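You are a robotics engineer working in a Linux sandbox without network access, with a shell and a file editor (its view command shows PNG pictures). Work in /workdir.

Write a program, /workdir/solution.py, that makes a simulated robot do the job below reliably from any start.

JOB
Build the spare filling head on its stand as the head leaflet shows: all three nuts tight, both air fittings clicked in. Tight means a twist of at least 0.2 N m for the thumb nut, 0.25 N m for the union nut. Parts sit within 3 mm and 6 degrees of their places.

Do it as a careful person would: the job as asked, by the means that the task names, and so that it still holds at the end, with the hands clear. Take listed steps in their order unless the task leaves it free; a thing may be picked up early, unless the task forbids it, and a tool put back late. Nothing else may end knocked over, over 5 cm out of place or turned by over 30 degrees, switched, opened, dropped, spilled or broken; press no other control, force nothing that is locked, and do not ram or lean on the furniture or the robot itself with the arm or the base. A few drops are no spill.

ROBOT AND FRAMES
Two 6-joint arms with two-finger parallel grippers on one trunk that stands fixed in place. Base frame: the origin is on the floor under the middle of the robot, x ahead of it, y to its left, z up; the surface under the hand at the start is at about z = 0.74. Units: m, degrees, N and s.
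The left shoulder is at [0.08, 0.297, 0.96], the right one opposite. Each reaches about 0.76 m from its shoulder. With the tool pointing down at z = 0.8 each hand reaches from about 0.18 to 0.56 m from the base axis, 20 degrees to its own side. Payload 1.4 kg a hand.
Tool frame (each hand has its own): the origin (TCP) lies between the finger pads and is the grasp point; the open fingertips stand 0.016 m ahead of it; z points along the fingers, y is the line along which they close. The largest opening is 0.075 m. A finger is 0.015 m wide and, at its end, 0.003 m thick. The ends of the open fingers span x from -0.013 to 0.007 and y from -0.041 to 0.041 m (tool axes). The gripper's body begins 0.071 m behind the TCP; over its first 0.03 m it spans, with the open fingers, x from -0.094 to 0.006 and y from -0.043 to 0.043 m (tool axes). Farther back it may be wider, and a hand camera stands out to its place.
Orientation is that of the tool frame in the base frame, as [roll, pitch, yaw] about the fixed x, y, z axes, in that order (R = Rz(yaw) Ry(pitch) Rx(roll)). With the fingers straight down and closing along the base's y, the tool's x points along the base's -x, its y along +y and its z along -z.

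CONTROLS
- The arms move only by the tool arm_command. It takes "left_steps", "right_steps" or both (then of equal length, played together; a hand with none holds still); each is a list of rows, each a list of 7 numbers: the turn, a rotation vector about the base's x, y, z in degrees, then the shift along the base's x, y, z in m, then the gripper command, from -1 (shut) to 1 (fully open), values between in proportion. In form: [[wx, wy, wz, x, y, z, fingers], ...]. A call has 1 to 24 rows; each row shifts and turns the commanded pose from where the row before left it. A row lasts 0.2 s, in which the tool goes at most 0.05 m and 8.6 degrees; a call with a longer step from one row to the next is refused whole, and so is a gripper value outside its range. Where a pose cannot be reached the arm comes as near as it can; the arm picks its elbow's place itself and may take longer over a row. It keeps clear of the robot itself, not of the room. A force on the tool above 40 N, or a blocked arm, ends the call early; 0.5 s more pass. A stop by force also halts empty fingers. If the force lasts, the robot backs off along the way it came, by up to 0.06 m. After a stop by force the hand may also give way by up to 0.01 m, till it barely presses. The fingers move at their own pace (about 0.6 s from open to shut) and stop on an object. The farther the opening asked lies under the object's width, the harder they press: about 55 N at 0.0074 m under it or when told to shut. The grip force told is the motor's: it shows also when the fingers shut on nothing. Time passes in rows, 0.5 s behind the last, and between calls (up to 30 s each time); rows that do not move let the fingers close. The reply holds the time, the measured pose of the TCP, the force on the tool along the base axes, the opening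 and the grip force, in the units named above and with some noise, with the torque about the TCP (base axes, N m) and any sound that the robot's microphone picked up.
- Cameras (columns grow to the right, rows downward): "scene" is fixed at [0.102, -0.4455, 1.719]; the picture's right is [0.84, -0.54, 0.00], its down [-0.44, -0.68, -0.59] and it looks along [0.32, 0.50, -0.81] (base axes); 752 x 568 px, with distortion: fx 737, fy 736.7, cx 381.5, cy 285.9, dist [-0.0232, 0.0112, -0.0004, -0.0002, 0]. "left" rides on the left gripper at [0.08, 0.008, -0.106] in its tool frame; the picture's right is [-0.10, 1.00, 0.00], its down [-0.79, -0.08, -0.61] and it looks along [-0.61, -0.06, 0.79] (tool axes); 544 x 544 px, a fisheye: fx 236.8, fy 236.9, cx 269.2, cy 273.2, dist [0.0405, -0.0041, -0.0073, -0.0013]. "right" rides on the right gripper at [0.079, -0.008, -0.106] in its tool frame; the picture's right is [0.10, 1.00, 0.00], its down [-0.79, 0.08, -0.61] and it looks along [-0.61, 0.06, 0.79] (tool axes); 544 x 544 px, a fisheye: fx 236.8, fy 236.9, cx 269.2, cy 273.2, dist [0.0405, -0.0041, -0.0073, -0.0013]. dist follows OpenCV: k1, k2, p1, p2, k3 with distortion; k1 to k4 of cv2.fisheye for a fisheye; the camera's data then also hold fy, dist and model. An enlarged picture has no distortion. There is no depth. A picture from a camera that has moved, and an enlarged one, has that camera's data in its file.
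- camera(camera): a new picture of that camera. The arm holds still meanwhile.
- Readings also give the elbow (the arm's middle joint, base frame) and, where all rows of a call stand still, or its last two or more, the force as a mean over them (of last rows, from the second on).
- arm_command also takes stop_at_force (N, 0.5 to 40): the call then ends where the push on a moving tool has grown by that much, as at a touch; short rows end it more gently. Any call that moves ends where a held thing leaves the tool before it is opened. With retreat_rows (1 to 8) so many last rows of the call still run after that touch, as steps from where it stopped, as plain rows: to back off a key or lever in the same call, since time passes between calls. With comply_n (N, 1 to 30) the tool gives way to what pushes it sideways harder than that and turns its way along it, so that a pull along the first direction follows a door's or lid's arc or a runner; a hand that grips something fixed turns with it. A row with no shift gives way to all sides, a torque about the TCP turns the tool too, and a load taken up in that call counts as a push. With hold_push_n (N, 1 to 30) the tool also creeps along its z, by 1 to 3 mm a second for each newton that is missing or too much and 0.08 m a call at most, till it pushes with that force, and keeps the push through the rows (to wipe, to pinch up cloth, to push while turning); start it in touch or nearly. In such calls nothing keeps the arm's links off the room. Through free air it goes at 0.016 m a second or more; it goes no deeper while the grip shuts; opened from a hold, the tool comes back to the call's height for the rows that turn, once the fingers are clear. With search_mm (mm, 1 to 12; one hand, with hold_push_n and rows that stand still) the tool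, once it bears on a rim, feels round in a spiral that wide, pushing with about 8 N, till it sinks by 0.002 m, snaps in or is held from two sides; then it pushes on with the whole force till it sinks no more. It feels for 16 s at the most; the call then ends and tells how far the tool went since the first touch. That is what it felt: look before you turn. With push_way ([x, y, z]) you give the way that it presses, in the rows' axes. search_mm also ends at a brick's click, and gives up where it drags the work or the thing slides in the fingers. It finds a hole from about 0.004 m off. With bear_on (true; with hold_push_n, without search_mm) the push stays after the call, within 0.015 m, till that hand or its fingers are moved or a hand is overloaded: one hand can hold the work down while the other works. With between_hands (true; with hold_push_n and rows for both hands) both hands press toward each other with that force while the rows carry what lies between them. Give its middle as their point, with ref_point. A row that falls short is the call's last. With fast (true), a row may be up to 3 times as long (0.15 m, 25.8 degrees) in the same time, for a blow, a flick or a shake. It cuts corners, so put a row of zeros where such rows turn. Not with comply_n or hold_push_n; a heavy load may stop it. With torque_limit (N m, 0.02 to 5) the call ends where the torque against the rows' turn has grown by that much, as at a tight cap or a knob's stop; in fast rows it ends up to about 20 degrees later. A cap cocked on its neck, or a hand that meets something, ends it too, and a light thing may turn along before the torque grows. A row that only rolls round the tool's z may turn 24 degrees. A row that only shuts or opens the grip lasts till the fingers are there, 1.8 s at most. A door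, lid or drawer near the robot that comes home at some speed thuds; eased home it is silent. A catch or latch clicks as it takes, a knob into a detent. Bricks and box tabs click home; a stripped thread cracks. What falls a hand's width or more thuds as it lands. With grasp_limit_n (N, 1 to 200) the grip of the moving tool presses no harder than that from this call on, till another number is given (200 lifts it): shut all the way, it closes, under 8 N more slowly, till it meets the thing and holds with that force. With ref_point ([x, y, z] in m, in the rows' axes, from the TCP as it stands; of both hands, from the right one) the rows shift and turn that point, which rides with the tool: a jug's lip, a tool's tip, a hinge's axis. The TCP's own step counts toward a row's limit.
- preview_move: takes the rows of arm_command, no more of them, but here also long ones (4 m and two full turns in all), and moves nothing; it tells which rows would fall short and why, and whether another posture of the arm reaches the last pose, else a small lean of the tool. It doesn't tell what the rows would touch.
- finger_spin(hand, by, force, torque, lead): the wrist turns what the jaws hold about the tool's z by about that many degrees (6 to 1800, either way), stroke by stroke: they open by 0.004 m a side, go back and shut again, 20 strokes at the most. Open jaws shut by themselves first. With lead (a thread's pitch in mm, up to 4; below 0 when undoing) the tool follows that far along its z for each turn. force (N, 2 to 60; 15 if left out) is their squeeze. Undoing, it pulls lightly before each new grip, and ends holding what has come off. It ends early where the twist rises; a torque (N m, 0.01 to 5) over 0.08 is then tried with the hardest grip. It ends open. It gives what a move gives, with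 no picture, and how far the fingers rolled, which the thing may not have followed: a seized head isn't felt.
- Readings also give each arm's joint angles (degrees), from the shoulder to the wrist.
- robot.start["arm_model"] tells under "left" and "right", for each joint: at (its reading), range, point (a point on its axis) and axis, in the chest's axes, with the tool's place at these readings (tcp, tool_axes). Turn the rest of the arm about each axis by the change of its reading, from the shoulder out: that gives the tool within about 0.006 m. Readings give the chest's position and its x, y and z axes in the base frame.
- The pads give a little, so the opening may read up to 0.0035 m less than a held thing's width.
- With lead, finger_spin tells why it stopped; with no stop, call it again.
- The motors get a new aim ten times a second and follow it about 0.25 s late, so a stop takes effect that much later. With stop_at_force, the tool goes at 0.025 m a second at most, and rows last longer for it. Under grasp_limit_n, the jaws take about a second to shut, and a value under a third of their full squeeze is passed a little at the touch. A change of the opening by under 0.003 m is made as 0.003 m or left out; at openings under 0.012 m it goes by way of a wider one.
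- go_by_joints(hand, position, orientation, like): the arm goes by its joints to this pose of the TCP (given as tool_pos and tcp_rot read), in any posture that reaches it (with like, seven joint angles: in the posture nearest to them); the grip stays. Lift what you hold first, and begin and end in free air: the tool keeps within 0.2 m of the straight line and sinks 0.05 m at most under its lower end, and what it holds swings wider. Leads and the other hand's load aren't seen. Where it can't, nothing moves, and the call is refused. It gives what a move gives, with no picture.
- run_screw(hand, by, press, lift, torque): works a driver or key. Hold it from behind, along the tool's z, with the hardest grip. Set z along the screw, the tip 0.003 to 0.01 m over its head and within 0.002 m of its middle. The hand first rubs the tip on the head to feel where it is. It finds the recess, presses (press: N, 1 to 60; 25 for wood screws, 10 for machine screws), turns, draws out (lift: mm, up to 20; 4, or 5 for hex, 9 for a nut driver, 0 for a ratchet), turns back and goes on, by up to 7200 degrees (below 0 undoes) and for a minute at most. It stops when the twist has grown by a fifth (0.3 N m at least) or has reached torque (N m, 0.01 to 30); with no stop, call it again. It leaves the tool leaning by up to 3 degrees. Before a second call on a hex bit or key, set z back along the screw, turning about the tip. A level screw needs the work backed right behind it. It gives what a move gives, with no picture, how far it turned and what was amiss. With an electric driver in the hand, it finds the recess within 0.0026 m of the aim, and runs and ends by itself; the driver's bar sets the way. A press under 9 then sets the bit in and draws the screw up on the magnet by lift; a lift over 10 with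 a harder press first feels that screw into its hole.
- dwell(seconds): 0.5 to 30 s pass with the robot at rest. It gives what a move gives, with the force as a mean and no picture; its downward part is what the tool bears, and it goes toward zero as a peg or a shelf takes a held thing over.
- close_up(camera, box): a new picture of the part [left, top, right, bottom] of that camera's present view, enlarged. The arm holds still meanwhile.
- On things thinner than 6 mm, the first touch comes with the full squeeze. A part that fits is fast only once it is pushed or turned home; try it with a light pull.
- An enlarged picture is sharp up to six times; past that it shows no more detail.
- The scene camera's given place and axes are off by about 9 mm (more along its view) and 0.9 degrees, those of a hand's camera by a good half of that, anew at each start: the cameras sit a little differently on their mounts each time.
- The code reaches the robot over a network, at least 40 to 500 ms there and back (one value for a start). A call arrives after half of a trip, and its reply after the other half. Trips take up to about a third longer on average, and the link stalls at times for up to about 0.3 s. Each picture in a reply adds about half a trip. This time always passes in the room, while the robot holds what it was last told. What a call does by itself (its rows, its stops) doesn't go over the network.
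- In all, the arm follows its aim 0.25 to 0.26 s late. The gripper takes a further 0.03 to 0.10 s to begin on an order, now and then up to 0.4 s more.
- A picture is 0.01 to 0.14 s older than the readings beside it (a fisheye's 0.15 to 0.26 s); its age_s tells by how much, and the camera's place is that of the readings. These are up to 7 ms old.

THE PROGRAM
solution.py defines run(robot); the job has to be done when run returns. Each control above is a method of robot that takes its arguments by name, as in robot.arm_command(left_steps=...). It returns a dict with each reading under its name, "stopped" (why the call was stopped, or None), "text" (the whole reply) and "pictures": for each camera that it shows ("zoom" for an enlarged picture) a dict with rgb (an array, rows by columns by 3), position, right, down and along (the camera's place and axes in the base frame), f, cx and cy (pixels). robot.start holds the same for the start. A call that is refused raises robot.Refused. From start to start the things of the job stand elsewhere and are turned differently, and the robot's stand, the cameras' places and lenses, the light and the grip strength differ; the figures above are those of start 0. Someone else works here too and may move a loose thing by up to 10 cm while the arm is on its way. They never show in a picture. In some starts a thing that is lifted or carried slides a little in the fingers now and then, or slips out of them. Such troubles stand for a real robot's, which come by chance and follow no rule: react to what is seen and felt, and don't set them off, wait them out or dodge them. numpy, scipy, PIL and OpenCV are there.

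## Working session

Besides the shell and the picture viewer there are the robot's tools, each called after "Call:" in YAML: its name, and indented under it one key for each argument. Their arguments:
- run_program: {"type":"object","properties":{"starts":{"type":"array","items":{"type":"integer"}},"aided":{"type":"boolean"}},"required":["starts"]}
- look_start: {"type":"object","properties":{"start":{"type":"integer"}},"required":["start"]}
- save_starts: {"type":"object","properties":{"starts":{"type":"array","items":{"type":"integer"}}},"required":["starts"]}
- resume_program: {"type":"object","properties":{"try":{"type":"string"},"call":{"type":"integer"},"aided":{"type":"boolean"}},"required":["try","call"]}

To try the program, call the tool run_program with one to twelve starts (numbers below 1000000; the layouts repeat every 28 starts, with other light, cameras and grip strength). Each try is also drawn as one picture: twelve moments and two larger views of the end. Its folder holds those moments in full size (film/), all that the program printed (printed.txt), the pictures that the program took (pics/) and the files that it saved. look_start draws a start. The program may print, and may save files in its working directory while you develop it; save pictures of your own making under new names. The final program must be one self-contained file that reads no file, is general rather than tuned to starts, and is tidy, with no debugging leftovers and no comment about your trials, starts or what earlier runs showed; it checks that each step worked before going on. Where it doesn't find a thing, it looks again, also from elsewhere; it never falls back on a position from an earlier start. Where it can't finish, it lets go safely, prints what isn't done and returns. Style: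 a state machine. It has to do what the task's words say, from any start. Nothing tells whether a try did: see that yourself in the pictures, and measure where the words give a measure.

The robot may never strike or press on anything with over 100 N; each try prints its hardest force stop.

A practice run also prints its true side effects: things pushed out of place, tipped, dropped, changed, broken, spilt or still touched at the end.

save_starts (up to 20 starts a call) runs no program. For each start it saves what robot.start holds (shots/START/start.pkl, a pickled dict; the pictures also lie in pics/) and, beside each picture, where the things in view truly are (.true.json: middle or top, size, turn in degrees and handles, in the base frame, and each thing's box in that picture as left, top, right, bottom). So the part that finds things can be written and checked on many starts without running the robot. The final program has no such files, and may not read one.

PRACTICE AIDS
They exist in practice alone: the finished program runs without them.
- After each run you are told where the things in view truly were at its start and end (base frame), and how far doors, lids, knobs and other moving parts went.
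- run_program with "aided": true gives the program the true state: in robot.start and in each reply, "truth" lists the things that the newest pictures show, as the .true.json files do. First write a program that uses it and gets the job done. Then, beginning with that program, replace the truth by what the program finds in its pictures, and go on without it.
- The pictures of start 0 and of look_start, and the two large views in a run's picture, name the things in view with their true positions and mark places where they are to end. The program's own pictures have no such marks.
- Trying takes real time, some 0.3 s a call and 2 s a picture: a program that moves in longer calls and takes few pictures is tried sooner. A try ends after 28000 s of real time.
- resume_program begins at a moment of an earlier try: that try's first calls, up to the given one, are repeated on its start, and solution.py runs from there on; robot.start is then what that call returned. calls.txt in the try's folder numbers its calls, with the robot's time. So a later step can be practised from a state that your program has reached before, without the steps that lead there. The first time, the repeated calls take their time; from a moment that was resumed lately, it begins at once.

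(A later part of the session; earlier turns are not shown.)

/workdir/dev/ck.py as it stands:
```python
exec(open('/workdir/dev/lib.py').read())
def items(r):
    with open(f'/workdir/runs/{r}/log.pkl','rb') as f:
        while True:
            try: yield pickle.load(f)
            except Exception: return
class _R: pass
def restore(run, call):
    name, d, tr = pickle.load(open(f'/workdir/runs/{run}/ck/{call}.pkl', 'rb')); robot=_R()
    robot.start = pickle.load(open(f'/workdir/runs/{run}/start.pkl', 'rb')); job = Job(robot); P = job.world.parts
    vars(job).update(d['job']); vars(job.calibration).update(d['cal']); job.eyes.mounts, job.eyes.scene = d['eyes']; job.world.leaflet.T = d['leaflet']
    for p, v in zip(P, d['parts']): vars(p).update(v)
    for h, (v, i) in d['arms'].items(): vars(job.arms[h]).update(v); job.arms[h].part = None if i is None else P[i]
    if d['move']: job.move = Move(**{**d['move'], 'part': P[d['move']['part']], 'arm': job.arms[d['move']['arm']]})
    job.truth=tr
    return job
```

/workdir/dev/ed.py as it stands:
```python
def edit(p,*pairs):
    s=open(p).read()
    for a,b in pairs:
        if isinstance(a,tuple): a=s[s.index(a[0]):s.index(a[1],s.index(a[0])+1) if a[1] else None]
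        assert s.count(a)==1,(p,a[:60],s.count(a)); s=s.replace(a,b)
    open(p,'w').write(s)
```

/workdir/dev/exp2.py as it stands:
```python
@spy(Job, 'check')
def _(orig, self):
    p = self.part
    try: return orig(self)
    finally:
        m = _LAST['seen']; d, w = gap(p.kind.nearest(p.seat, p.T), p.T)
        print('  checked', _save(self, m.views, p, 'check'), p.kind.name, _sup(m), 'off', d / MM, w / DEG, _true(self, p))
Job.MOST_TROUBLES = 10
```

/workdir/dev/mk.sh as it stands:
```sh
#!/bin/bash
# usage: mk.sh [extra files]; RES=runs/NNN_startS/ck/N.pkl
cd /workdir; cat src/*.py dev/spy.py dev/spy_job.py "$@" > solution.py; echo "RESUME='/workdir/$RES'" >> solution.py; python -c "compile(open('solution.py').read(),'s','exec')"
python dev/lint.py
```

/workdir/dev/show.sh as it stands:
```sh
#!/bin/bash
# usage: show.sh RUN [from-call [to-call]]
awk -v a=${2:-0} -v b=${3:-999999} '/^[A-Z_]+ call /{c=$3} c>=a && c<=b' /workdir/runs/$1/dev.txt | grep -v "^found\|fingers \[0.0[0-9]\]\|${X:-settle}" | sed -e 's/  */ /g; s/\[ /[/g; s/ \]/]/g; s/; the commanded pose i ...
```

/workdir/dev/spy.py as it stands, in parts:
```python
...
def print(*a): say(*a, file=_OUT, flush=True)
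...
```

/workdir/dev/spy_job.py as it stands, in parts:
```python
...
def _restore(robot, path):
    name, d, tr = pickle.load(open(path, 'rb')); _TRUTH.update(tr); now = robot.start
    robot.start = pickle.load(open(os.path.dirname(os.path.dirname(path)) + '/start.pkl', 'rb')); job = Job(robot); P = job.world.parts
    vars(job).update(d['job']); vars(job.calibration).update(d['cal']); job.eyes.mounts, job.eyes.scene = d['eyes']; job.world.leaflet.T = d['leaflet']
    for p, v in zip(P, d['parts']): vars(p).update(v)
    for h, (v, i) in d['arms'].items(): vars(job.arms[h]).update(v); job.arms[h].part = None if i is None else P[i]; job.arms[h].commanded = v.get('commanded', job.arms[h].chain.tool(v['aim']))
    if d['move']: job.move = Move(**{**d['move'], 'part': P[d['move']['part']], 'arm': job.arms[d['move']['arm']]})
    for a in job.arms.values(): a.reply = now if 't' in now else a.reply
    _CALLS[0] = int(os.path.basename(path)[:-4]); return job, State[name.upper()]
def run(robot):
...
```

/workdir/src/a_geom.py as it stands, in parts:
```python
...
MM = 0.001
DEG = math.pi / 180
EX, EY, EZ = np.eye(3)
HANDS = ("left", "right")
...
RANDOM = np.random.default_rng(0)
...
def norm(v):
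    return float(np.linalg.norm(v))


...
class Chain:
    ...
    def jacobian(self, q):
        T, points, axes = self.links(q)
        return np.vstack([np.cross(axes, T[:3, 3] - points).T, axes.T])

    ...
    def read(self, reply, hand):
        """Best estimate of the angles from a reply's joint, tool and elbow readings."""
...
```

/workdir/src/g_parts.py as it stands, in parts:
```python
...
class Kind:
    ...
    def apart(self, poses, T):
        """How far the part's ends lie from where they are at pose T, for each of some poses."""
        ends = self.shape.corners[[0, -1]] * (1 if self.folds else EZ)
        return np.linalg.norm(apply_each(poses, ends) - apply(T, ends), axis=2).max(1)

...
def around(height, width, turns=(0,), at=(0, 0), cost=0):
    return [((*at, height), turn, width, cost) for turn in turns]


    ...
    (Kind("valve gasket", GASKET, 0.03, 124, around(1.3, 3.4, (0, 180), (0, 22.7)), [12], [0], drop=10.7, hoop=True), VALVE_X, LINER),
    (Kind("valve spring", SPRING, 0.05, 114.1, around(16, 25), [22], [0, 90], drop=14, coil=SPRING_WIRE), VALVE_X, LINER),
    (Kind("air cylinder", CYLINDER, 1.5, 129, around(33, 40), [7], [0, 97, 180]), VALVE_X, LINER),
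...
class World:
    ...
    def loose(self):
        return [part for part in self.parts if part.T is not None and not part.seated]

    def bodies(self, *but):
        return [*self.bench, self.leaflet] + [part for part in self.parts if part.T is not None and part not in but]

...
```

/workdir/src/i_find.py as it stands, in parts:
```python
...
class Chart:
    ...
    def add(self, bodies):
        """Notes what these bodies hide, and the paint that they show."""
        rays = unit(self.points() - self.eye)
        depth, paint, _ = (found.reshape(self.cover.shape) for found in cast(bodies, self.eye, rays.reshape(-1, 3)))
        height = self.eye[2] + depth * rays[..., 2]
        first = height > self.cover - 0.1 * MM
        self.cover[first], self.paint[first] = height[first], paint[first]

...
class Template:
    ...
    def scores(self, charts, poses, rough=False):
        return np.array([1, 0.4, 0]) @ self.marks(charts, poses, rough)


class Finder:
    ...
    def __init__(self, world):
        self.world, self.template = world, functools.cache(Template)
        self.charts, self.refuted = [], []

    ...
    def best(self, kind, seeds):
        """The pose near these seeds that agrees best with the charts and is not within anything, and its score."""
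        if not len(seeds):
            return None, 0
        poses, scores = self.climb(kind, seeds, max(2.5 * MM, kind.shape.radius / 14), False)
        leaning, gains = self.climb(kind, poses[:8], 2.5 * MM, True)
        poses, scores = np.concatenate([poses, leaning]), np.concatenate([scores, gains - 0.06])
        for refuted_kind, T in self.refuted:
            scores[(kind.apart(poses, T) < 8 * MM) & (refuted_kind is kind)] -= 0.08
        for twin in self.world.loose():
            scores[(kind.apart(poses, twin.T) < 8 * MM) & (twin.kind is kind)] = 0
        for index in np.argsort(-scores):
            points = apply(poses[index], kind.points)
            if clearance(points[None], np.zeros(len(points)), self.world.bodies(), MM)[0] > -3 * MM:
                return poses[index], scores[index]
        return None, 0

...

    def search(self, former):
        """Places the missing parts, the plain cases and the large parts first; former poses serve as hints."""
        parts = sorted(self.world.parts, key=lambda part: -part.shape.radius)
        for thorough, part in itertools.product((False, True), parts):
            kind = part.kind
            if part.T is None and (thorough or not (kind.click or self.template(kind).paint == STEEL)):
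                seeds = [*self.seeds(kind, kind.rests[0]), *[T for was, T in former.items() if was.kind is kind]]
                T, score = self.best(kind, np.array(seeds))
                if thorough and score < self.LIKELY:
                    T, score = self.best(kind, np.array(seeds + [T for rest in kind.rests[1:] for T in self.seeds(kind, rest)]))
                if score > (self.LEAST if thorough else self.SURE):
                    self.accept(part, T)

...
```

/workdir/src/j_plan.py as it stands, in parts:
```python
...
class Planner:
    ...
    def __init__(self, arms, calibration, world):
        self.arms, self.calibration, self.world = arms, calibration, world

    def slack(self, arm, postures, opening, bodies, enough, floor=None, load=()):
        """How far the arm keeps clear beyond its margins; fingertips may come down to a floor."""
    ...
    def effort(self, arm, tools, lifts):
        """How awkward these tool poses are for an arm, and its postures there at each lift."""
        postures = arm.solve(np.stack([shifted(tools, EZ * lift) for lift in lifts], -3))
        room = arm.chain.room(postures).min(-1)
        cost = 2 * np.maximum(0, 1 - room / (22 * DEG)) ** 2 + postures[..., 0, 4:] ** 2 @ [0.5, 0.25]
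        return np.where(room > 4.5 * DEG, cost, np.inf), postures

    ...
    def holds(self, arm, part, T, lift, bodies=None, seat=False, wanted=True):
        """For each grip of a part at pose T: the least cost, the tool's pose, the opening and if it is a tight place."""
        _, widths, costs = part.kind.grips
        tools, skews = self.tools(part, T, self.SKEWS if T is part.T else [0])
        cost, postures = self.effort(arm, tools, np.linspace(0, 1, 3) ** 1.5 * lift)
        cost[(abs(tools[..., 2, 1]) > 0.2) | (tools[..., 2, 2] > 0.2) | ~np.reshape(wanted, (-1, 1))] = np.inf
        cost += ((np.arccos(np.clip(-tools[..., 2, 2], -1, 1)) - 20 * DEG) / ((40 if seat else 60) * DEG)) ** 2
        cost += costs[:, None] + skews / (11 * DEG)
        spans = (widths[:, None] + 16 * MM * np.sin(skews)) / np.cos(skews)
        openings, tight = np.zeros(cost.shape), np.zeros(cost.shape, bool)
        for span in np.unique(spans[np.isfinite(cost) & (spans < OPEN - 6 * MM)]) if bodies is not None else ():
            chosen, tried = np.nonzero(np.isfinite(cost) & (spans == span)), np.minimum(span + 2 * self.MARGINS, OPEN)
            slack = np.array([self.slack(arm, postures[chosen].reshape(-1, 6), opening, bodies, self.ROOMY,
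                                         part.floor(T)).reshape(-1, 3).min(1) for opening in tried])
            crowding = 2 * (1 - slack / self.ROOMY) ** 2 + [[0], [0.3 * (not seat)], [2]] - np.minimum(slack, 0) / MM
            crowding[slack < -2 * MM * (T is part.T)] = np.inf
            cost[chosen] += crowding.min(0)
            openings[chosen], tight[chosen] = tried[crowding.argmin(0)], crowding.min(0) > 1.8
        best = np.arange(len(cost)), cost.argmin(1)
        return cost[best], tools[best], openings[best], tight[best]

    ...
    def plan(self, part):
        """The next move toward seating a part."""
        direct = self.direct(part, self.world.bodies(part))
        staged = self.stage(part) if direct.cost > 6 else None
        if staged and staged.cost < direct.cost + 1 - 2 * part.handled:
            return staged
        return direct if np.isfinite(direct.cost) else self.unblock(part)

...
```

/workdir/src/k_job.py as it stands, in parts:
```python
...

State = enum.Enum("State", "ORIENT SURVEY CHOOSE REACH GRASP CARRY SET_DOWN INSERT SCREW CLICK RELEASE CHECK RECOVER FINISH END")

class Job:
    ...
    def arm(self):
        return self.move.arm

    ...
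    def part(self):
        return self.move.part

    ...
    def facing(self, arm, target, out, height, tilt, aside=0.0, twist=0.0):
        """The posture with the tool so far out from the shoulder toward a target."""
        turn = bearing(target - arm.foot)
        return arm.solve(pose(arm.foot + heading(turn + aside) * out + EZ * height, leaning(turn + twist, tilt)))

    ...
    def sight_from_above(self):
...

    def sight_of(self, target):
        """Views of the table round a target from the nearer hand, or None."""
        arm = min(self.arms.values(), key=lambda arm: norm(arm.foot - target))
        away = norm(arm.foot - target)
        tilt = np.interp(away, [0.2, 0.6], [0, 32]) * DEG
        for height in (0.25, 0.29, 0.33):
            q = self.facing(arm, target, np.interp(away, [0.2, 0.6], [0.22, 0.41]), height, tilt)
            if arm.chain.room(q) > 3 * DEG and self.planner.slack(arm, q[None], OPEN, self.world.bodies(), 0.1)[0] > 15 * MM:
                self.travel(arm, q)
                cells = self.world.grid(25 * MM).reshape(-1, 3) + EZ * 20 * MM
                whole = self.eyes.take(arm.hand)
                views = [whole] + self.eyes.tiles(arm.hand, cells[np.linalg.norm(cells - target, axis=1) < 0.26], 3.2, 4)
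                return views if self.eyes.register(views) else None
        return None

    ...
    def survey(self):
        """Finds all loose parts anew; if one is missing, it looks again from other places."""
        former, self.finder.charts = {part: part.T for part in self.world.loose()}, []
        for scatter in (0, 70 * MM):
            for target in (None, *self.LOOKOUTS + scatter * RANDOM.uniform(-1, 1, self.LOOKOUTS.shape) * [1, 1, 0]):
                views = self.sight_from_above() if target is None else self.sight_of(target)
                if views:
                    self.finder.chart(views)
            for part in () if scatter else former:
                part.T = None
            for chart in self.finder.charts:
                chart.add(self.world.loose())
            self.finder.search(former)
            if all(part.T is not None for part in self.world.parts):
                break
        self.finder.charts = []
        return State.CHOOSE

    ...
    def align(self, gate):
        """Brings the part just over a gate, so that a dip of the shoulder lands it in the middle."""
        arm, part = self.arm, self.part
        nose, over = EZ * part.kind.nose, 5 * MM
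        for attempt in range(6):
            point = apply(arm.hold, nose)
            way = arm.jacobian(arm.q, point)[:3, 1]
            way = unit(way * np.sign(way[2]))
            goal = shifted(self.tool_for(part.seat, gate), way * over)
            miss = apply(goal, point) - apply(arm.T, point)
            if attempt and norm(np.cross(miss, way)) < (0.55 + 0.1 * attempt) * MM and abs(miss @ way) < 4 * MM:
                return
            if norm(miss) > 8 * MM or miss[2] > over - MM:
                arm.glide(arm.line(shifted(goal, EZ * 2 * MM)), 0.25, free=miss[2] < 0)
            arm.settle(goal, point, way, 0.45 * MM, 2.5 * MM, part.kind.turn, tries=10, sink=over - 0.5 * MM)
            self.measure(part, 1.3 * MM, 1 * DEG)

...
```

```bash
cd /workdir; c=$(grep "^REACH.*valve body" runs/024_start7/dev.txt | awk '{print $3}'); e=$(grep "^REACH.*liner" runs/024_start7/dev.txt | awk '{print $3}'); X=zzzz dev/show.sh 024_start7 $c $((e-1)) | sed -E 's/ [lrs] 0\.[0-9]+ [0-9.]+(\|[lrs][^ ]* 0\.[0-9]+ [0-9.]+)*//'; cat > dev/t.py <<'E'
exec(open('/workdir/dev/ck.py').read())
n=0
for it in items('024_start7'):
    if it[0]=='nudge' and it[6]=='valve body':
        n+=1
        if n<26: print(np.degrees(it[3]).round(2),np.degrees(it[4]-it[2]).round(2),it[5][(it[3]>0)*1,np.arange(6)][3:].round(2))
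E
python dev/t.py | sed -e 's/  */ /g; s/\[ /[/g'
```

```text
CHOOSE call 677 t 1264.0
REACH call 677 t 1264.0 valve body right final cost 0.3 tilt 30
 eye_on #44 True sup 0.5 0.63/395 [0.9 -2.8 -2.9] [-0.3 -0.4 0.5] err [-0.4 1.9 2.6] tilt 0 foot 0
GRASP call 681 t 1271.1
 settle right True [-0.3 -0.5 -1.9] -> [0.0 0.7 0.5] [-0.2 -0.0 -0.0] 1.1s
 eye_on #45 True sup 0.4 0.57/392 [-0.6 0.3 -0.8] [-0.7 -0.9 0.2] err [0.2 1.5 3.4] tilt 0 foot 0
 settle right True [-1.1 1.5 -0.3] -> [-0.0 0.0 -0.2] [-1.3 0.1 0.3] 8.3s
 fingers [0. 200.] 48.4 53.9
CARRY call 694 t 1289.3
INSERT call 696 t 1298.1
 measure #46 sup 0.4 0.63/1217 moved [-0.3 -1.6 -0.2] off [-1.4 -4.6 62.6] [-0.4 0.7 1.2] err [0.1 -0.9 -0.3] tilt 1 foot 106
 settle right True [0.7 5.4 -3.2] -> [-0.2 0.0 0.9] [0.1 0. 0.0] 6.5s
 measure #47 sup 0.4 0.64/1248 moved [0.3 0.1 0.3] off [0.0 0.7 58.7] [-0.4 -0.1 -0.1] err [0.2 -0.2 -0.5] tilt 0 foot 103
 settle right True [-0.7 0.1 0.6] -> [-0.3 0.2 0.3] [0.3 0.1 -0.1] 3.5s
 measure #48 sup 0.4 0.65/1260 moved [0.0 0.3 -0.1] off [-0.4 1. 58.9] [-0.3 -0.0 0.3] err [0.7 -0.4 -0.6] tilt 0 foot 103
 press [1] [0.] F [-1.3, -1.4, -1.6] off [1.2 -0.7 48.1] [-1.2 -0.8 0.3] err [-0.5 -0.3 0.2] tilt 1 foot 93
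 settle right False [-0.1 1.2 -1.1] -> [-0.1 1.2 -1.0] [0.2 0.2 -0.1] 11.1s
 measure #49 sup 0.4 0.64/1024 moved [0.7 0.4 -0.2] off [0.0 -0.0 12.3] [-0.4 -0.2 -0.0] err [0.3 -0.5 -0.1] tilt 0 foot 57
 settle right False [-1.0 1.1 -0.9] -> [-0.9 1.1 1.2] [0.3 0.2 -0.0] 13.5s
 measure #50 sup 0.4 0.64/1023 moved [-0.0 0.0 0.0] off [-0.1 0.0 10.2] [-0.3 -0.3 0.0] err [0.5 -0.5 0.] tilt 0 foot 55
 settle right False [-0.9 1.1 1.1] -> [-0.6 1.4 1.1] [0.3 0.4 -0.1] 13.5s
 measure #51 sup 0.4 0.63/1018 moved [0.5 0.2 -0.0] off [0.1 0.1 10.2] [-0.2 -0.5 -0.1] err [0.3 -0.5 0.1] tilt 0 foot 55
 settle right False [-1.2 1.0 1.2] -> [-1.1 0.9 1.4] [0.3 0.3 0.1] 13.3s
 measure #52 sup 0.4 0.64/1016 moved [-0.2 -0.3 0.1] off [-0.1 -0.1 10.1] [-0.2 -0.4 0.] err [0.6 -0.3 -0.8] tilt 0 foot 55
 settle right False [-0.9 1.2 1.3] -> [-0.7 1.3 1.5] [0.3 0.4 0.0] 13.5s
 measure #53 sup 0.4 0.66/1016 moved [0.1 0.0 0.1] off [-0.1 -0.0 10.0] [-0.2 -0.4 -0.1] err [0.6 -0.3 -0.7] tilt 0 foot 55
 press [1] [0.] F [-4.7, -4.2, -2.6] off [1.1 -1.6 -0.4] [-1. -1.0 -0.0] err [-0.3 -0.2 0.7] tilt 1 foot 45
RELEASE call 779 t 1389.6
CHECK call 782 t 1393.9
 checked #54 valve body sup 0.4 0.66/1193 off [0.3 -0.9 -0.4] [-0.5 -0.3 0.3] err [0.1 -0.6 -0.3] tilt 0 foot 45
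[0. 0. 0. -0.46 0.19 -0.19] [0.05 0.03 0. -0.43 0.08 -0.47] [0.97 1.11 1.15]
[0. 0. 0. -0.05 0. 0.26] [-0.03 0.06 -0.08 0.04 0.01 0.37] [0.98 1.46 1.12]
[0. 0. 0. -0.1 0.16 -0.13] [0.03 -0.04 0.03 -0.08 0.14 -0.28] [1.08 1.17 1.05]
[0. 0. 0. -0.27 -0.13 -0.15] [0.03 0.04 -0.03 0. -0.1 0.01] [1.09 1.46 0.96]
[0. 0. 0. -0.25 -0.1 -0.15] [-0.01 -0. 0. 0. -0.02 -0.1 ] [1.25 1.47 1.12]
[0. 0. 0. -0.25 -0.08 0. ] [0.04 -0.01 -0. 0.01 -0. -0.02] [1.41 1.58 1.15]
[0. 0. 0. -0.26 -0.16 0. ] [-0.03 0.01 -0.01 -0.01 0. 0.03] [1.57 1.68 1.15]
[0. 0. 0. -0.24 -0.1 0. ] [-0.03 0.01 0.01 -0. -0. -0.01] [1.73 1.8 1.15]
[0. 0. 0. -0.25 0. -0.06] [-0.02 -0. -0. -0. 0.08 -0.1 ] [1.8 1.8 1.15]
[0. 0. 0. -0.25 0. -0.07] [0.03 0. -0. -0. 0.02 -0.02] [1.8 1.8 1.13]
[0. 0. 0. -0.24 -0.12 0. ] [0.04 -0. 0.01 0.01 -0.08 0.01] [1.8 1.8 1.21]
[0. 0. 0. -0.26 -0.12 0. ] [0.03 0. -0. -0. 0. 0.01] [1.8 1.8 1.21]
[0. 0. 0. -0.25 -0.2 0. ] [-0.01 -0.01 -0. 0. -0. -0.01] [1.8 1.8 1.21]
[0. 0. 0. -0.38 0. 0. ] [-0.05 -0. -0. -0.03 0.07 -0.01] [1.8 1.8 1.21]
[0. 0. 0.37 -0.78 0. -0.12] [-0.03 0.01 0.45 -0.53 -0.01 -0.17] [1.8 1.8 1.21]
[0. 0. 0. -0.24 0.17 0. ] [0.04 -0.01 0.03 -0.06 0.04 0.01] [1.8 1.18 1.18]
[0. 0. 0. -0.21 0. 0.12] [-0. -0. 0. 0. -0.01 0.06] [1.8 1.8 1.06]
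[0. 0. 0. -0.21 0. 0.08] [0.02 0.01 -0. -0.01 -0.02 0. ] [1.8 1.8 1.1]
[0. 0. 0. -0.2 0. 0. ] [0.04 0.01 0.02 0.01 0. 0.02] [1.8 1.8 1.18]
[0. 0. 0. -0.23 -0.08 0. ] [0.01 0.03 -0.05 0.03 0.01 -0.03] [1.8 1.8 1.18]
[0. 0. 0. -0.21 -0.1 0. ] [0.05 -0.03 0.05 -0.03 -0.01 0.02] [1.8 1.8 1.18]
[0. 0. 0. -0.23 -0.2 0. ] [-0.01 -0. 0.01 0.01 -0. -0. ] [1.8 1.8 1.18]
[0. 0. 0. -0.24 -0.19 0. ] [-0.04 0.01 -0.01 -0. -0.08 -0.01] [1.8 1.8 1.18]
[0. 0. 0. -0.22 0. 0. ] [0.01 -0. 0. 0. 0.07 0. ] [1.8 1.8 1.18]
[0. 0. 0. -0.23 -0.09 0. ] [0.02 0. 0. -0. -0.06 0.01] [1.8 1.8 1.18]
```

```bash
cd /workdir; python - <<'E'
exec(open('/workdir/dev/ed.py').read())
edit('src/k_job.py',("        nose, over = EZ * part.kind.nose, 5 * MM\n","        nose, over, guided = EZ * part.kind.nose, 5 * MM, gate < part.kind.gates[0]\n        across = 1.5 * MM if guided else 0.45 * MM\n"),
("            way = arm.jacobian(arm.q, point)[:3, 1]\n","            way = EZ if guided else arm.jacobian(arm.q, point)[:3, 1]\n"),
("< (0.55 + 0.1 * attempt) * MM and","< across + 0.1 * MM * (attempt + 1) and"),
("way, 0.45 * MM, 2.5 * MM","way, across, 2.5 * MM"))
edit('dev/spy_job.py',("return job, State[name.upper()]","return job, State['CHOOSE' if name == 'reach' else name.upper()]"),
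("    for p, v in zip(P, d['parts']): vars(p).update(v)\n","    if '/024_' in path:\n        c = job.calibration; h, q, seen, wh = c.sightings[-1]; c.state[4:] = np.concatenate([(np.r_[c.offsets[h], c.sag[h]] - c.USUAL[:2].ravel()).tolist() + (c.state[4:].reshape(2, 18)[i, 12:] * c.PRIOR[16:22]).tolist() for i, h in enumerate(HANDS)]) / (c.PRIOR[4:] + 1e-12)\n    for p, v in zip(P, d['parts']): vars(p).update(v)\n"))
E
sed -i 's/MOST_TROUBLES = 10/MOST_TROUBLES = 8/' dev/exp2.py; RES=runs/024_start0/ck/848.pkl dev/mk.sh dev/exp2.py
```

```text
(no output)
```

Call:
resume_program:
  try: "024_start0"
  call: 848
  aided: true

```text
start 0: the program ran to its end; ended at 2063 s after 527 calls; force stops 0; side effects: none; picture: runs/027_start0/film.png
truly, at the start (base frame, m): drip dish middle [0.557, -0.096, 0.749], turned 171.0 degrees; buffer middle [0.402, 0.273, 0.746], turned -84.0 degrees; buffer middle [0.493, 0.273, 0.746], turned 1.0 degrees; carrier plate middle [0.313, 0.089, 0.748], turned -92.0 degrees; valve body middle [0.429, -0.318, 0.779], turned 57.0 degrees; nozzle liner middle [0.53, 0.497, 0.791], turned -167.0 degrees; valve stem middle [0.285, 0.477, 0.789], turned -171.0 degrees; valve spring middle [0.448, -0.021, 0.753], turned -109.0 degrees; valve gasket middle [0.355, -0.17, 0.75], turned -90.0 degrees; air cylinder middle [0.547, -0.222, 0.764], turned 103.0 degrees; cap gripper middle [0.585, 0.17, 0.78], turned -110.0 degrees; photo eye middle [0.382, 0.212, 0.763], turned -123.0 degrees; thumb nut middle [0.42, 0.085, 0.75], turned -170.0 degrees; thumb nut middle [0.436, 0.173, 0.75], turned -118.0 degrees; union nut middle [0.621, -0.345, 0.757], turned -31.0 degrees; blue air fitting middle [0.431, 0.22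, 0.748], turned -166.0 degrees
truly, at the end (base frame, m): drip dish middle [0.515, 0.085, 0.757], turned -89.0 degrees; carrier plate middle [0.515, 0.119, 0.838], turned -90.0 degrees; valve body middle [0.515, 0.084, 0.824], turned 89.0 degrees; air cylinder middle [0.514, 0.084, 0.893], turned 136.0 degrees; cap gripper middle [0.585, 0.17, 0.78], turned -110.0 degrees; photo eye middle [0.515, 0.199, 0.843], turned -157.0 degrees; thumb nut middle [0.515, 0.235, 0.85], turned -173.0 degrees; thumb nut middle [0.515, 0.005, 0.85], turned -132.0 degrees; union nut middle [0.515, 0.084, 0.871], turned 65.0 degrees; blue air fitting middle [0.358, -0.084, 0.748], turned -120.0 degrees; black air fitting middle [0.321, 0.339, 0.747], turned 47.0 degrees; tap plunger middle [0.375, -0.465, 0.758], turned -90.0 degrees; tap body middle [0.375, -0.537, 0.774], turned 0.0 degrees; tap plunger middle [0.445, -0.465, 0.758], turned -90.0 degrees; tap body middle [0.445, -0.537, 0.774], turned 0.0 degrees; tap plunger middle [0.515, -0.465, 0.758], turned -90.0 degrees
done 14 troubles 11 cpu 148 MB 397
```

```bash
cd /workdir; cat > dev/s.sh <<'E'
#!/bin/bash
/workdir/dev/show.sh "$@" | grep -v "^ reg\|^ found\|^CHOOSE call\|^RELEASE call\|^CHECK call\|^CARRY call\|^GRASP call\| stroke \|fingers \[0. [0-9][0-9]\.[0-9]\]" | sed -E 's/ [lrs][^ ]* 0\.[0-9]+ [0-9.]+(\|[lrs][^ ]* 0\.[0-9]+ [0-9.]+)*//; s/ F \[[^]]*, ([-0-9.]+)\]/ F \1/'
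E
chmod +x dev/s.sh; dev/s.sh 027_start0
```

```text
REACH call 848 t 1317.7 valve gasket left final cost 1.2 tilt 30
 eye_on #1 True/438 [1.9 1.6 1.1] [-0.0 -1.6 -0.0] err [-1.7 -1.6 -1.6] tilt 0 foot 8
 eye_on #2 True/393 [0.1 -0.1 -0.1] [-0.0 0.3 -0.] err [-1.8 -1.5 -1.5] tilt 0 foot 8
 fingers [0 200] 2.8 55.9
INSERT call 860 t 1340.9
 measure #3 sup 0.5 0.81/515 moved [-0.3 -1.5 1.8] off [1.4 -2.3 23.7] [0.2 3.6 0.] err [1.2 -0.4 -0.2] tilt 4 foot 146
 measure #4 sup 0.6 0.81/491 moved [1.0 -0.3 -0.0] off [1.5 0.1 16.9] [-0.4 -0.3 0.] err [1.3 -0.9 -0.4] tilt 1 foot 140
 measure #5 sup 0.6 0.86/490 moved [-1.1 0.5 -0.1] off [-0.7 1.2 17.4] [-0.0 -0.0 -0.] err [0.5 -0. 0.1] tilt 0 foot 141
 measure #6 sup 0.6 0.88/490 moved [0.1 -0.0 0.0] off [0.6 0.6 17.1] [-0.2 -0.5 0.] err [1.1 -0.4 -0.6] tilt 1 foot 141
 press [1] [0.] F 1.6 off [-0.0 -0.1 10.7] [-0.9 -0.1 -0.] err [0.8 -0.6 0.7] tilt 1 foot 135
 checked #7 valve gasket/410 off [-0.2 1.0 -0.5] [-0.7 0.0 -0.] err [1. 0.2 0.] tilt 0 foot 124
REACH call 888 t 1364.2 valve spring right final cost 0.4 tilt 40
 eye_on #8 True/544 [-1.9 -0.4 -1.4] [-0.4 -0.3 7.4] err [1.9 -0. 1.7] tilt 0 foot 0
 eye_on #9 True/815 [0.4 -0.5 0.3] [0.3 0.1 -4.4] err [1.5 0.5 1.3] tilt 0 foot 0
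 fingers [0 200] 23.8 54.6
INSERT call 905 t 1395.0
 measure #10 sup 0.6 0.69/760 moved [1.7 -0.7 2.6] off [3.2 0.5 54.0] [0.0 0.0 -0.] err [0.5 -0.3 0.1] tilt 1 foot 167
 measure #11 sup 0.5 0.69/856 moved [-0.3 -0.3 -0.6] off [-0.8 0.1 27.4] [-0.0 0.5 0.] err [0.6 0.1 -0.3] tilt 1 foot 141
 press [1] [0.] F 1.5 off [1.0 -1.7 11.3] [-1.2 -0.4 0.] err [-0.1 -0.3 0.8] tilt 1 foot 126
 checked #12 valve spring/285 off [-0.4 0.0 -1.6] [0.1 -0.2 0.] err [1.3 -1.8 1.8] tilt 0 foot 114
REACH call 923 t 1417.3 air cylinder right final cost 0.4 tilt 40
 eye_on #13 True/374 [-0.5 -2.6 -2.4] [0.2 -0.5 -0.0] err [0.8 2.5 2.4] tilt 0 foot 0
 eye_on #14 True/529 [0.1 0.3 0.3] [0.0 -0.1 0.] err [0.6 2.1 2.1] tilt 0 foot 0
 fingers [0 200] 39.2 55.4
INSERT call 936 t 1441.4
 measure #15 sup 0.5 0.62/729 moved [1.3 -0.7 1.1] off [1.4 1.2 28.0] [0.5 0.7 0.] err [0. 0.2 -0.1] tilt 1 foot 156
 measure #16 sup 0.5 0.68/809 moved [0.0 -0.1 -0.8] off [-0.1 0.3 12.2] [0.0 0.1 -0.] err [-0.1 -0.1 -0.2] tilt 0 foot 141
 press [1] [0.] F 0.2 off [0.9 -0.5 -1.2] [-0.9 -0.6 -0.] err [0.1 0.4 1.2] tilt 1 foot 129
 checked #17 air cylinder/875 off [0.1 0.0 -0.1] [0.3 -0.1 0.] err [0.7 0.4 0.2] tilt 0 foot 129
REACH call 957 t 1459.6 union nut right final cost 0.5 tilt 40
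 eye_on #18 True/377 [1.4 -7.5 -0.8] [0.0 -0.9 0.1] err [-1. 5.8 1.] tilt 0 foot 0
 eye_on #19 True/370 [-1.3 -0.1 -0.6] [-0.2 0.1 -0.] err [0.4 6. 1.6] tilt 0 foot 0
 fingers [0 200] 58.4 55.5
 !! 969 {'stopped': 'stopped in row 8 (right hand): the held thing left the tool'}
GRASP: the right arm stopped in row 8 (right hand): the held thing left the tool
RECOVER call 970 t 1478.0
SURVEY call 973 t 1488.5
REACH call 1086 t 1603.6 union nut right final cost 0.5 tilt 40
REACH: the union nut has been moved
RECOVER call 1089 t 1619.0
SURVEY call 1091 t 1629.2
REACH call 1203 t 1744.4 union nut right final cost 0.9 tilt 40
 eye_on #20 True/399 [-2.6 -5.2 0.3] [-0.1 -1.0 0.0] err [2.4 3.8 -0.3] tilt 0 foot 0
 eye_on #21 True/389 [0.0 0.1 -0.1] [-0.0 0.5 -0.] err [2.3 3.6 -0.1] tilt 0 foot 0
 fingers [0 200] 58.4 55.2
INSERT call 1216 t 1781.2
 measure #22 sup 0.6 0.77/554 moved [-0.0 0.9 -1.8] off [2.7 3.5 62.9] [-0.2 -1.0 0.] err [0.3 -0.2 -0.5] tilt 1 foot 176
 measure #23 sup 0.6 0.80/651 moved [-0.9 -0.6 0.3] off [-0.6 -0.4 40.1] [-0.4 -0.3 0.] err [-0.5 -0.1 0.4] tilt 1 foot 153
 measure #24 sup 0.6 0.74/620 moved [-0.1 -0.1 0.0] off [-0.1 0.1 38.5] [-0.1 -0.4 -0.] err [0. 0.3 -0.] tilt 1 foot 152
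 press [1] [0.] F 0.2 off [-0.1 -1.8 27.9] [-0.9 -1.2 -0.] err [0.3 1. 1.6] tilt 1 foot 142
 press [2] [0.] F 0.9 off [1.6 0.7 5.0] [-0.0 0.1 -0.] err [-1. -0.2 -0.5] tilt 0 foot 118
 checked #25 union nut/625 off [1.1 1.0 4.5] [0.2 -0.5 0.] err [-0.2 -0.5 -0.1] tilt 0 foot 118
SCREW call 1247 t 1812.1
 checked #26 union nut/569 off [0.1 1.5 -0.0] [0.8 -0.2 0.] err [0.7 0.2 0.6] tilt 0 foot 114
REACH call 1322 t 1990.2 photo eye left final cost 0.2 tilt 20
 eye_on #27 True/250 [-0.7 -1.0 0.5] [-0.5 0.1 -0.0] err [1.1 0.6 -0.5] tilt 0 foot 0
 eye_on #28 True/254 [-0.2 -0.0 0.2] [-0.0 0.0 -0.] err [1.3 0.7 -0.7] tilt 0 foot 0
 fingers [0 200] 13.6 55.2
INSERT call 1334 t 2018.1
 measure #29 sup 0.6 0.71/436 moved [1.6 -0.5 -0.6] off [0.1 -2.4 28.0] [-0.1 0.6 0.] err [0.2 -0.4 0.] tilt 1 foot 108
 measure #30 sup 0.6 0.72/416 moved [-0.2 0.6 -0.1] off [0.2 2.0 24.5] [0.8 -0.3 -0.] err [0.5 -0.4 -0.5] tilt 1 foot 104
 measure #31 sup 0.6 0.71/411 moved [0.1 -0.4 0.1] off [-0.4 -3.3 20.1] [-0.1 -0.2 0.] err [0.2 -0.5 -0.1] tilt 0 foot 100
 measure #32 sup 0.6 0.73/410 moved [-0.5 0.4 0.1] off [-0.3 2.0 25.4] [0.4 -0.0 -0.] err [1. -0.6 -0.4] tilt 1 foot 105
 measure #33 sup 0.5 0.68/410 moved [-0.7 -0.0 -0.1] off [-0.4 1.4 24.5] [0.3 -0.1 -0.] err [1.1 0. -0.5] tilt 1 foot 104
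 press [1] [0.] F 3.2 off [-1.0 -0.7 16.8] [-0.4 0.0 -0.] err [0.6 -0.2 0.2] tilt 0 foot 97
 press [2] [0.] F 7.9 off [0.0 -0.7 -0.8] [-0.2 0.2 0.] err [0.5 -0.1 0.9] tilt 0 foot 80
 checked #34 photo eye/462 off [-0.2 -0.8 -0.3] [-0.4 0.2 -0.] err [0.8 -0. 0.4] tilt 0 foot 80
CHOOSE: the cap gripper is not to be found
FINISH call 1371 t 2051.1
Not done: cap gripper, black air fitting, blue air fitting
```

```bash
cd /workdir; grep "^  found\|^  reg" runs/027_start0/dev.txt | cut -c1-330; for s in 0 1 5 7 11 16; do echo == $s;  grep "^  found" runs/024_start$s/dev.txt | sed -n '1p;$p' | sed -E 's/ \[[-0-9, ]*\]//g' | cut -c1-400; done; grep -c "MISSING \['" runs/024_*/dev.txt
```

```text
  reg s 0.60/6554 0.2mm 0.0°|l 0.62/2246 0.9mm 0.2°|l 0.58/2294 1.6mm 0.4°|l 0.52/3261 1.0mm 0.3°|l 0.59/3941 1.0mm 0.3°|r 0.57/3101 0.9mm 0.4°|r 0.55/2799 2.0mm 0.1°|r 0.60/1724 2.4mm 0.5°|r 0.56/1606 1.6mm 0.6°
  found 9 eye 71 [-92, -133, 23] | nut 58 [465, 108, 17] | fitting 60 [204, -157, 8][0.5, 0.87, -0.02] | fitting 51 [-220, -194, 7][-0.71, 0.71, -0.02] MISSING ['cap gripper']
  reg s 0.60/6549 0.1mm 0.0°|l 0.62/1803 1.2mm 0.3°|l 0.57/2085 1.8mm 0.4°|l 0.53/3742 0.8mm 0.3°|l 0.57/4044 0.4mm 0.2°|r 0.54/3022 0.8mm 0.4°|r 0.56/2126 2.2mm 0.4°|r 0.58/1556 1.9mm 0.5°|r 0.58/1955 1.5mm 0.5°
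  found 18  MISSING ['cap gripper']
  reg s 0.61/6551 0.3mm 0.0°|l 0.62/2277 1.1mm 0.3°|l 0.59/2274 1.5mm 0.4°|l 0.56/3365 1.7mm 0.1°|l 0.60/3952 1.0mm 0.3°|r 0.53/3125 0.8mm 0.2°|r 0.54/2361 3.2mm 0.4°|r 0.59/1674 1.9mm 0.5°|r 0.56/1609 1.5mm 0.4°
  found 9 eye 71 [-92, -133, 23] | nut 57 [510, 60, 17] | fitting 60 [204, -157, 8][0.48, 0.88, -0.02] | fitting 53 [-220, -194, 7][-0.71, 0.71, -0.02] MISSING ['cap gripper']
  reg s 0.60/6549 0.0mm 0.0°|l 0.62/1898 1.4mm 0.4°|l 0.55/2016 1.9mm 0.4°|l 0.53/3461 1.0mm 0.3°|l 0.58/3997 1.5mm 0.2°|r 0.60/3442 1.2mm 0.1°|r 0.59/2686 1.2mm 0.3°|r 0.57/1543 1.0mm 0.3°|r 0.58/1560 1.3mm 0.5°
  found 18  MISSING ['cap gripper']
== 0
  found 9 plate 87 | liner 83 | dish 95 | gripper 65 | cylinder 82 | gasket 99 | eye 81 | nut 102 | nut 99 | buffer 92 | buffer 88 | body 49 | stem 51 | nut 58 | spring 59 | fitting 70[0.97, 0.24, -0.02] | fitting 55[-0.72, 0.69, -0.02] MISSING
  found 9 cylinder 80 | gasket 101[-0.24, 0.16, 0.96] | eye 81 | gripper 40 | nut 59 | spring 58 | fitting 60[0.52, 0.86, -0.02] | fitting 55[-0.71, 0.7, -0.02] MISSING
== 1
  found 9 plate 85 | liner 90 | dish 105 | gripper 63 | cylinder 79 | gasket 89 | nut 94 | nut 92 | buffer 88 | buffer 88 | body 54 | stem 63 | nut 61 | eye 70 | spring 61 | fitting 59[-0.09, 1.0, -0.02] | fitting 57[0.6, -0.8, -0.02] MISSING
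  found 9 cylinder 77 | gasket 91 | eye 74 | gripper 61 | nut 59 | spring 60 | fitting 63[0.85, 0.52, -0.02] | fitting 57[0.59, -0.81, -0.02] MISSING
== 5
  found 9 plate 86 | liner 80 | dish 102 | cylinder 82 | gasket 94 | eye 67 | nut 93 | nut 79 | buffer 90 | buffer 89 | body 57 | stem 61 | gripper 53 | nut 58 | spring 58 | fitting 67[-0.81, -0.59, -0.02] | fitting 53[-1.0, -0.03, -0.02] MISSING
  found 9 plate 86 | liner 77 | dish 98 | cylinder 83 | gasket 93 | eye 68 | nut 89 | nut 74 | body 55 | stem 61 | gripper 55 | nut 58 | spring 58 | fitting 61[-0.81, -0.59, -0.02] | fitting 48[0.51, 0.86, -0.02] MISSING
== 7
  found 9 plate 89 | liner 84 | dish 101 | gripper 65 | cylinder 80 | gasket 96 | eye 68 | nut 97 | nut 94 | buffer 95 | buffer 92 | body 60 | stem 48 | nut 66 | spring 63 | fitting 61 | fitting 60[0.94, -0.34, -0.02] MISSING
  found 9 gripper 62 | cylinder 78 | gasket 99[-0.2, 0.11, 0.97] | eye 66 | nut 64 | spring 61 | fitting 59 | fitting 62[0.86, -0.5, -0.02] MISSING
== 11
  found 9 plate 87 | dish 97 | gripper 65 | cylinder 76 | gasket 96 | eye 65 | nut 98 | nut 86 | buffer 96 | buffer 88 | body 57 | liner 86[0.42, 0.91, 0.0] | stem 58 | nut 61 | spring 60 | fitting 66[0.94, -0.35, -0.02] | fitting 56[-0.12, -0.99, -0.02] MISSING
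  found 9 gripper 66 | cylinder 78 | gasket 97 | eye 63 | nut 61 | spring 59 | fitting 72 | fitting 56[-0.11, -0.99, -0.02] MISSING
== 16
  found 9 plate 86 | liner 85 | dish 105 | gripper 66 | cylinder 79 | gasket 99 | nut 95 | nut 94 | buffer 87 | buffer 77 | body 51 | stem 57 | nut 58 | eye 70[-0.17, -0.98, -0.05] | spring 58 | fitting 68[0.74, -0.67, -0.02] | fitting 55[0.83, 0.56, -0.02] MISSING
  found 9 gripper 66 | cylinder 76 | gasket 100[-0.22, 0.13, 0.97] | eye 68[-0.17, -0.98, -0.05] | nut 57 | spring 58 | fitting 68[0.74, -0.67, -0.02] | fitting 55[0.84, 0.55, -0.02] MISSING
runs/024_start0/dev.txt:0
runs/024_start1/dev.txt:0
runs/024_start11/dev.txt:0
runs/024_start16/dev.txt:0
runs/024_start5/dev.txt:0
runs/024_start7/dev.txt:0
```

View /workdir/runs/027_start0/film.png

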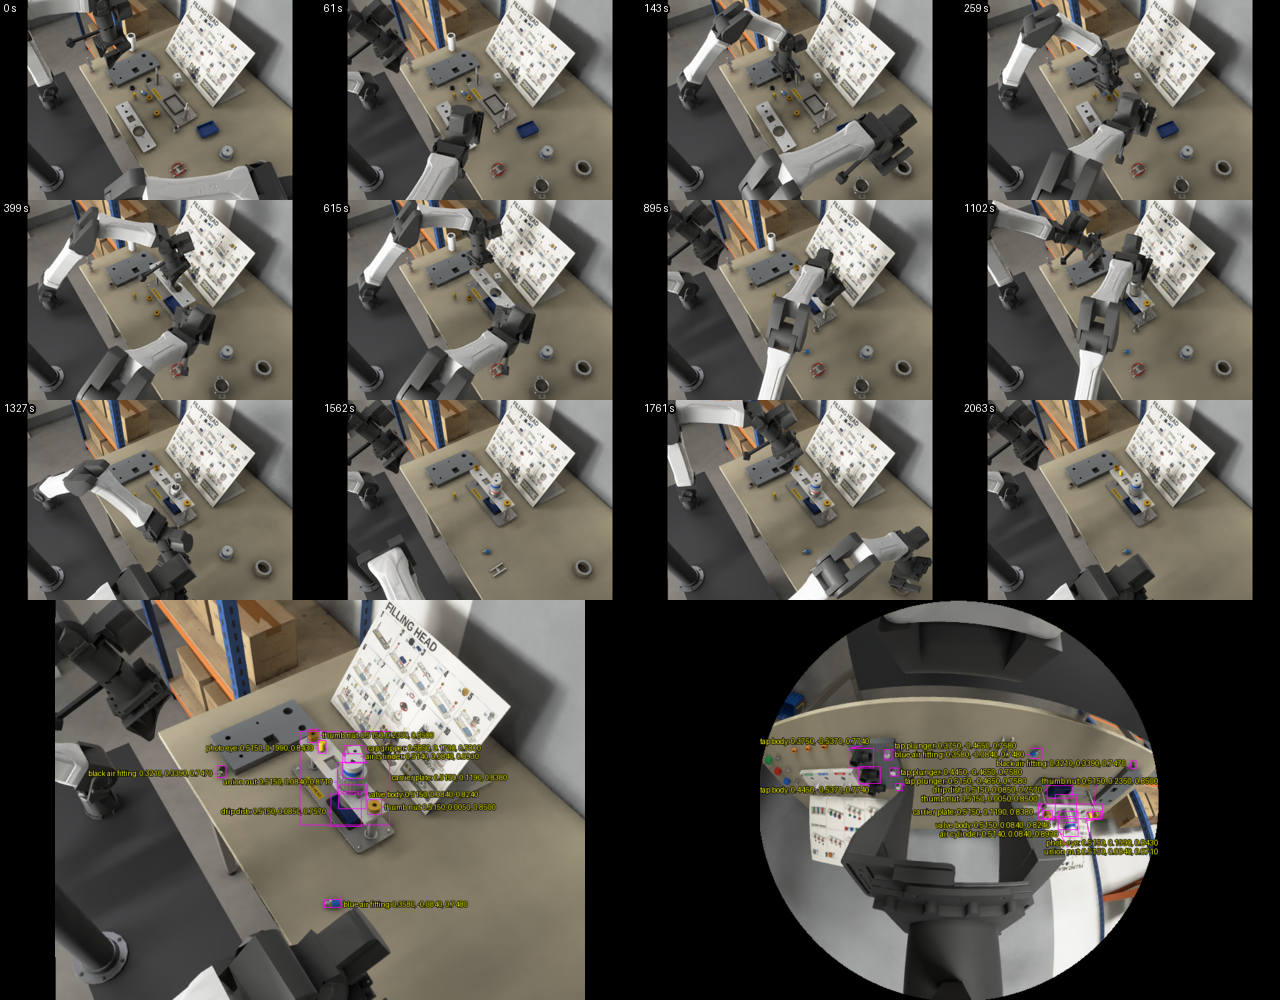

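```bash
cd /workdir; grep -h -B3 -A6 "^CLICK" runs/023_start{3,5,11}/dev.txt | grep -v settle | sed -e 's/  */ /g; s/\[ /[/g' | sed -E 's/ [lrs] 0\..* sup/ sup/' | cut -c1-190 | head -34
```

```text
 measure #31 sup 0.53/255 moved [-0.14 -0.05 -0.1 ] [-0.08 -0.11 0. ] off [-0.88 0.27 14.67] [-0.16 0.48 0. ] true-est [0. 0.1 -0.4] tilt 2 yaw -113 foot 126
 press [1] [0.] F [-1.9, -2.6, 3.2] off [-0.11 -0.78 6.43] [-0.69 -0.13 -0. ] true-est [-0.6 0. 0.9] tilt 2 yaw -113 foot 120
 press [2] [0.] F [0.4, 0.1, 3.9] off [-0.75 -0.6 0.08] [0.45 0.18 0. ] true-est [-0. 1.2 1.2] tilt 1 yaw -113 foot 114
CLICK call 372 t 564.0 cpu 76
 !! 373 {'heard': 'snap'}
 press [12] [0.5] F [-2.4, -2.8, 14.8] off [0.55 -3.37 -6.84] [-0.23 -0.32 0. ] true-est [-1.2 3.7 7.1] tilt 1 yaw -114 foot 113
 measure #32 sup 0.54/141 moved [0.48 0.14 0.64] [-0.55 -1.02 -0.04] off [-0.81 -0.31 0.79] [-0.02 -0.31 -0. ] true-est [0.2 0.7 -0.5] tilt 1 yaw -114 foot 113
 press [20] [0.5] F [-2.9, -2.8, 21.9] off [4.24 -6.51 -17.7 ] [-1.58 -2.06 -0. ] true-est [-4.4 6.5 18. ] tilt 0 yaw -114 foot 113
 measure #33 sup 0.53/144 moved [0.85 0.24 0.28] [0.13 1.11 -0.07] off [-0.88 -0.15 0.75] [0.22 1.2 0. ] true-est [-0.2 0.6 -0.4] tilt 0 yaw -114 foot 113
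 !! 381 {'stopped': 'stopped in row 19 (right hand): the arm was blocked; the commanded pose is now the measured one'}
CLICK: the right arm stopped in row 19 (right hand): the arm was blocked; the commanded pose is now the measured one
RECOVER call 382 t 583.8 cpu 77
CARRY call 382 t 583.8 cpu 77
INSERT call 383 t 586.3 cpu 77
 measure #34 sup 0.63/181 moved [-1.8 2.39 -1.24] [5.79 5.21 0.47] off [1.2 -1.4 3.06] [4.3 4.04 0. ] true-est [0. -1. -0.7] tilt 5 yaw -116 foot 114
 press [2] [0.] F [-5.2, -5.5, 2.9] off [0.68 0.6 0.01] [-0.31 0.06 0. ] true-est [-1.4 -1.3 1.3] tilt 2 yaw -117 foot 113
CLICK call 386 t 590.7 cpu 78
 press [12] [0.5] F [-4.4, -4.7, 14.9] off [2.04 -2.7 -6.09] [-0.93 -0.34 -0. ] true-est [-2.7 1.9 6.4] tilt 1 yaw -117 foot 113
 measure #35 sup 0.63/181 moved [-0.06 0.37 0.03] [0.02 -0.33 -0.01] off [-0.74 0.6 0.91] [-0.16 0.42 0. ] true-est [-0.1 -0.2 -0.6] tilt 1 yaw -117 foot 113
 press [20] [0.5] F [-3.0, -3.0, 21.0] off [4.54 -6.08 -17.09] [-1.65 -1.54 -0. ] true-est [-4.8 6.1 17.4] tilt 1 yaw -118 foot 113
 measure #36 sup 0.61/192 moved [0.24 0.11 0.78] [0.23 0.32 0.01] off [-0.9 0.64 0.96] [0.15 0.9 0. ] true-est [-0. -0.2 -0.7] tilt 1 yaw -118 foot 113
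 !! 395 {'stopped': 'stopped in row 20 (right hand): the arm was blocked; the commanded pose is now the measured one'}
CLICK: the right arm stopped in row 20 (right hand): the arm was blocked; the commanded pose is now the measured one
RECOVER call 396 t 610.6 cpu 79
CARRY call 396 t 610.6 cpu 79
 !! 398 {'stopped': 'stopped in row 5 (right hand): the held thing left the tool; the commanded pose is now the measured one', 'heard': 'thud'}
 !! 399 {'heard': 'thud, thud'}
CARRY: the right arm stopped in row 5 (right hand): the held thing left the tool; the commanded pose is now the measured one
RECOVER call 399 t 618.4 cpu 79
```

```bash
cd /workdir; python - <<'E'
exec(open('/workdir/dev/ed.py').read())
edit('src/g_parts.py',("around(16, 25), [22], [0, 90], drop=14, coil","around(18, 25), [22], [0, 90], drop=10, coil"))
edit('src/i_find.py',("self.charts, self.refuted = [], []","self.charts, self.refuted, self.former = [], [], []"),
("""        for refuted_kind, T in self.refuted:
            scores[(kind.apart(poses, T) < 8 * MM) & (refuted_kind is kind)] -= 0.08
""","""        for hints, credit in ((self.former, 0.17), (self.refuted, -0.08)):
            for hinted, T in hints:
                scores[(kind.apart(poses, T) < 8 * MM) & (hinted is kind)] += credit
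"""),
("def search(self, former):","def search(self):"),("; former poses serve as hints.","."),
("*[T for was, T in former.items() if was.kind is kind]]","*[T for hinted, T in self.former if hinted is kind]]"))
edit('src/j_plan.py',("        self.arms, self.calibration, self.world = arms, calibration, world\n","        self.arms, self.calibration, self.world = arms, calibration, world\n        self.daring = 0\n"),
("room > 4.5 * DEG, cost","room > (2 if self.daring else 4.5) * DEG, cost"),
("slack < -2 * MM * (T is part.T)","slack < -(2 + self.daring) * MM * (T is part.T)"),
('''        """The next move toward seating a part."""
        direct = self.direct(part, self.world.bodies(part))
''','''        """The next move toward seating a part, with narrower margins if need be; or None."""
        for self.daring in (0, 1.5, 3):
            move = self.next_move(part)
            if move:
                break
        self.daring = 0
        return move

    def next_move(self, part):
        direct = self.direct(part, self.world.bodies(part))
'''))
edit('src/k_job.py',("CHOOSE REACH","CHOOSE SEEK REACH"),
('''    def sight_of(self, target):
        """Views of the table round a target from the nearer hand, or None."""
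        arm = min(self.arms.values(), key=lambda arm: norm(arm.foot - target))
        away = norm(arm.foot - target)
        tilt = np.interp(away, [0.2, 0.6], [0, 32]) * DEG
        for height in (0.25, 0.29, 0.33):
            q = self.facing(arm, target, np.interp(away, [0.2, 0.6], [0.22, 0.41]), height, tilt)
''','''    def sight_of(self, target, stretch):
        """Views of the table round a target from the nearer hand, or None."""
        arm = min(self.arms.values(), key=lambda arm: norm(arm.foot - target))
        share = np.interp(norm(arm.foot - target), [0.2, 0.6], [0, 1])
        for out, height in itertools.product((stretch, stretch / 2, 0), (0.25, 0.29, 0.33)):
            q = self.facing(arm, target, 0.22 + share * (0.19 + out), height, share * (32 + 100 * out) * DEG)
'''),
(('        former, self.finder.charts = {','            if all(part.T is not None'),'''        self.finder.former = [(part.kind, part.T) for part in self.world.loose() if part not in self.suspects]
        for scatter in (0, 70 * MM):
            for target in (None, *self.LOOKOUTS + scatter * RANDOM.uniform(-1, 1, self.LOOKOUTS.shape) * [1, 1, 0]):
                views = self.sight_from_above() if target is None else self.sight_of(target, 2 * scatter)
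                if views:
                    self.finder.chart(views)
            for part in () if scatter else self.world.loose():
                part.T = None
            for chart in self.finder.charts:
                chart.add(self.world.loose())
            self.finder.search()
'''))
E
grep -n "def survey" -A22 src/k_job.py
```

```text
192:    def survey(self):
193-        """Finds all loose parts anew; if one is missing, it looks again from other places."""
194-        self.finder.former = [(part.kind, part.T) for part in self.world.loose() if part not in self.suspects]
195-        for scatter in (0, 70 * MM):
196-            for target in (None, *self.LOOKOUTS + scatter * RANDOM.uniform(-1, 1, self.LOOKOUTS.shape) * [1, 1, 0]):
197-                views = self.sight_from_above() if target is None else self.sight_of(target, 2 * scatter)
198-                if views:
199-                    self.finder.chart(views)
200-            for part in () if scatter else self.world.loose():
201-                part.T = None
202-            for chart in self.finder.charts:
203-                chart.add(self.world.loose())
204-            self.finder.search()
205-            if all(part.T is not None for part in self.world.parts):
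206-                break
207-        self.finder.charts = []
208-        return State.CHOOSE
209-
210-    def choose(self):
211-        part = next((part for part in self.world.parts if not part.done), None)
212-        if part is None:
213-            return State.FINISH
214-        if part.T is None:
```

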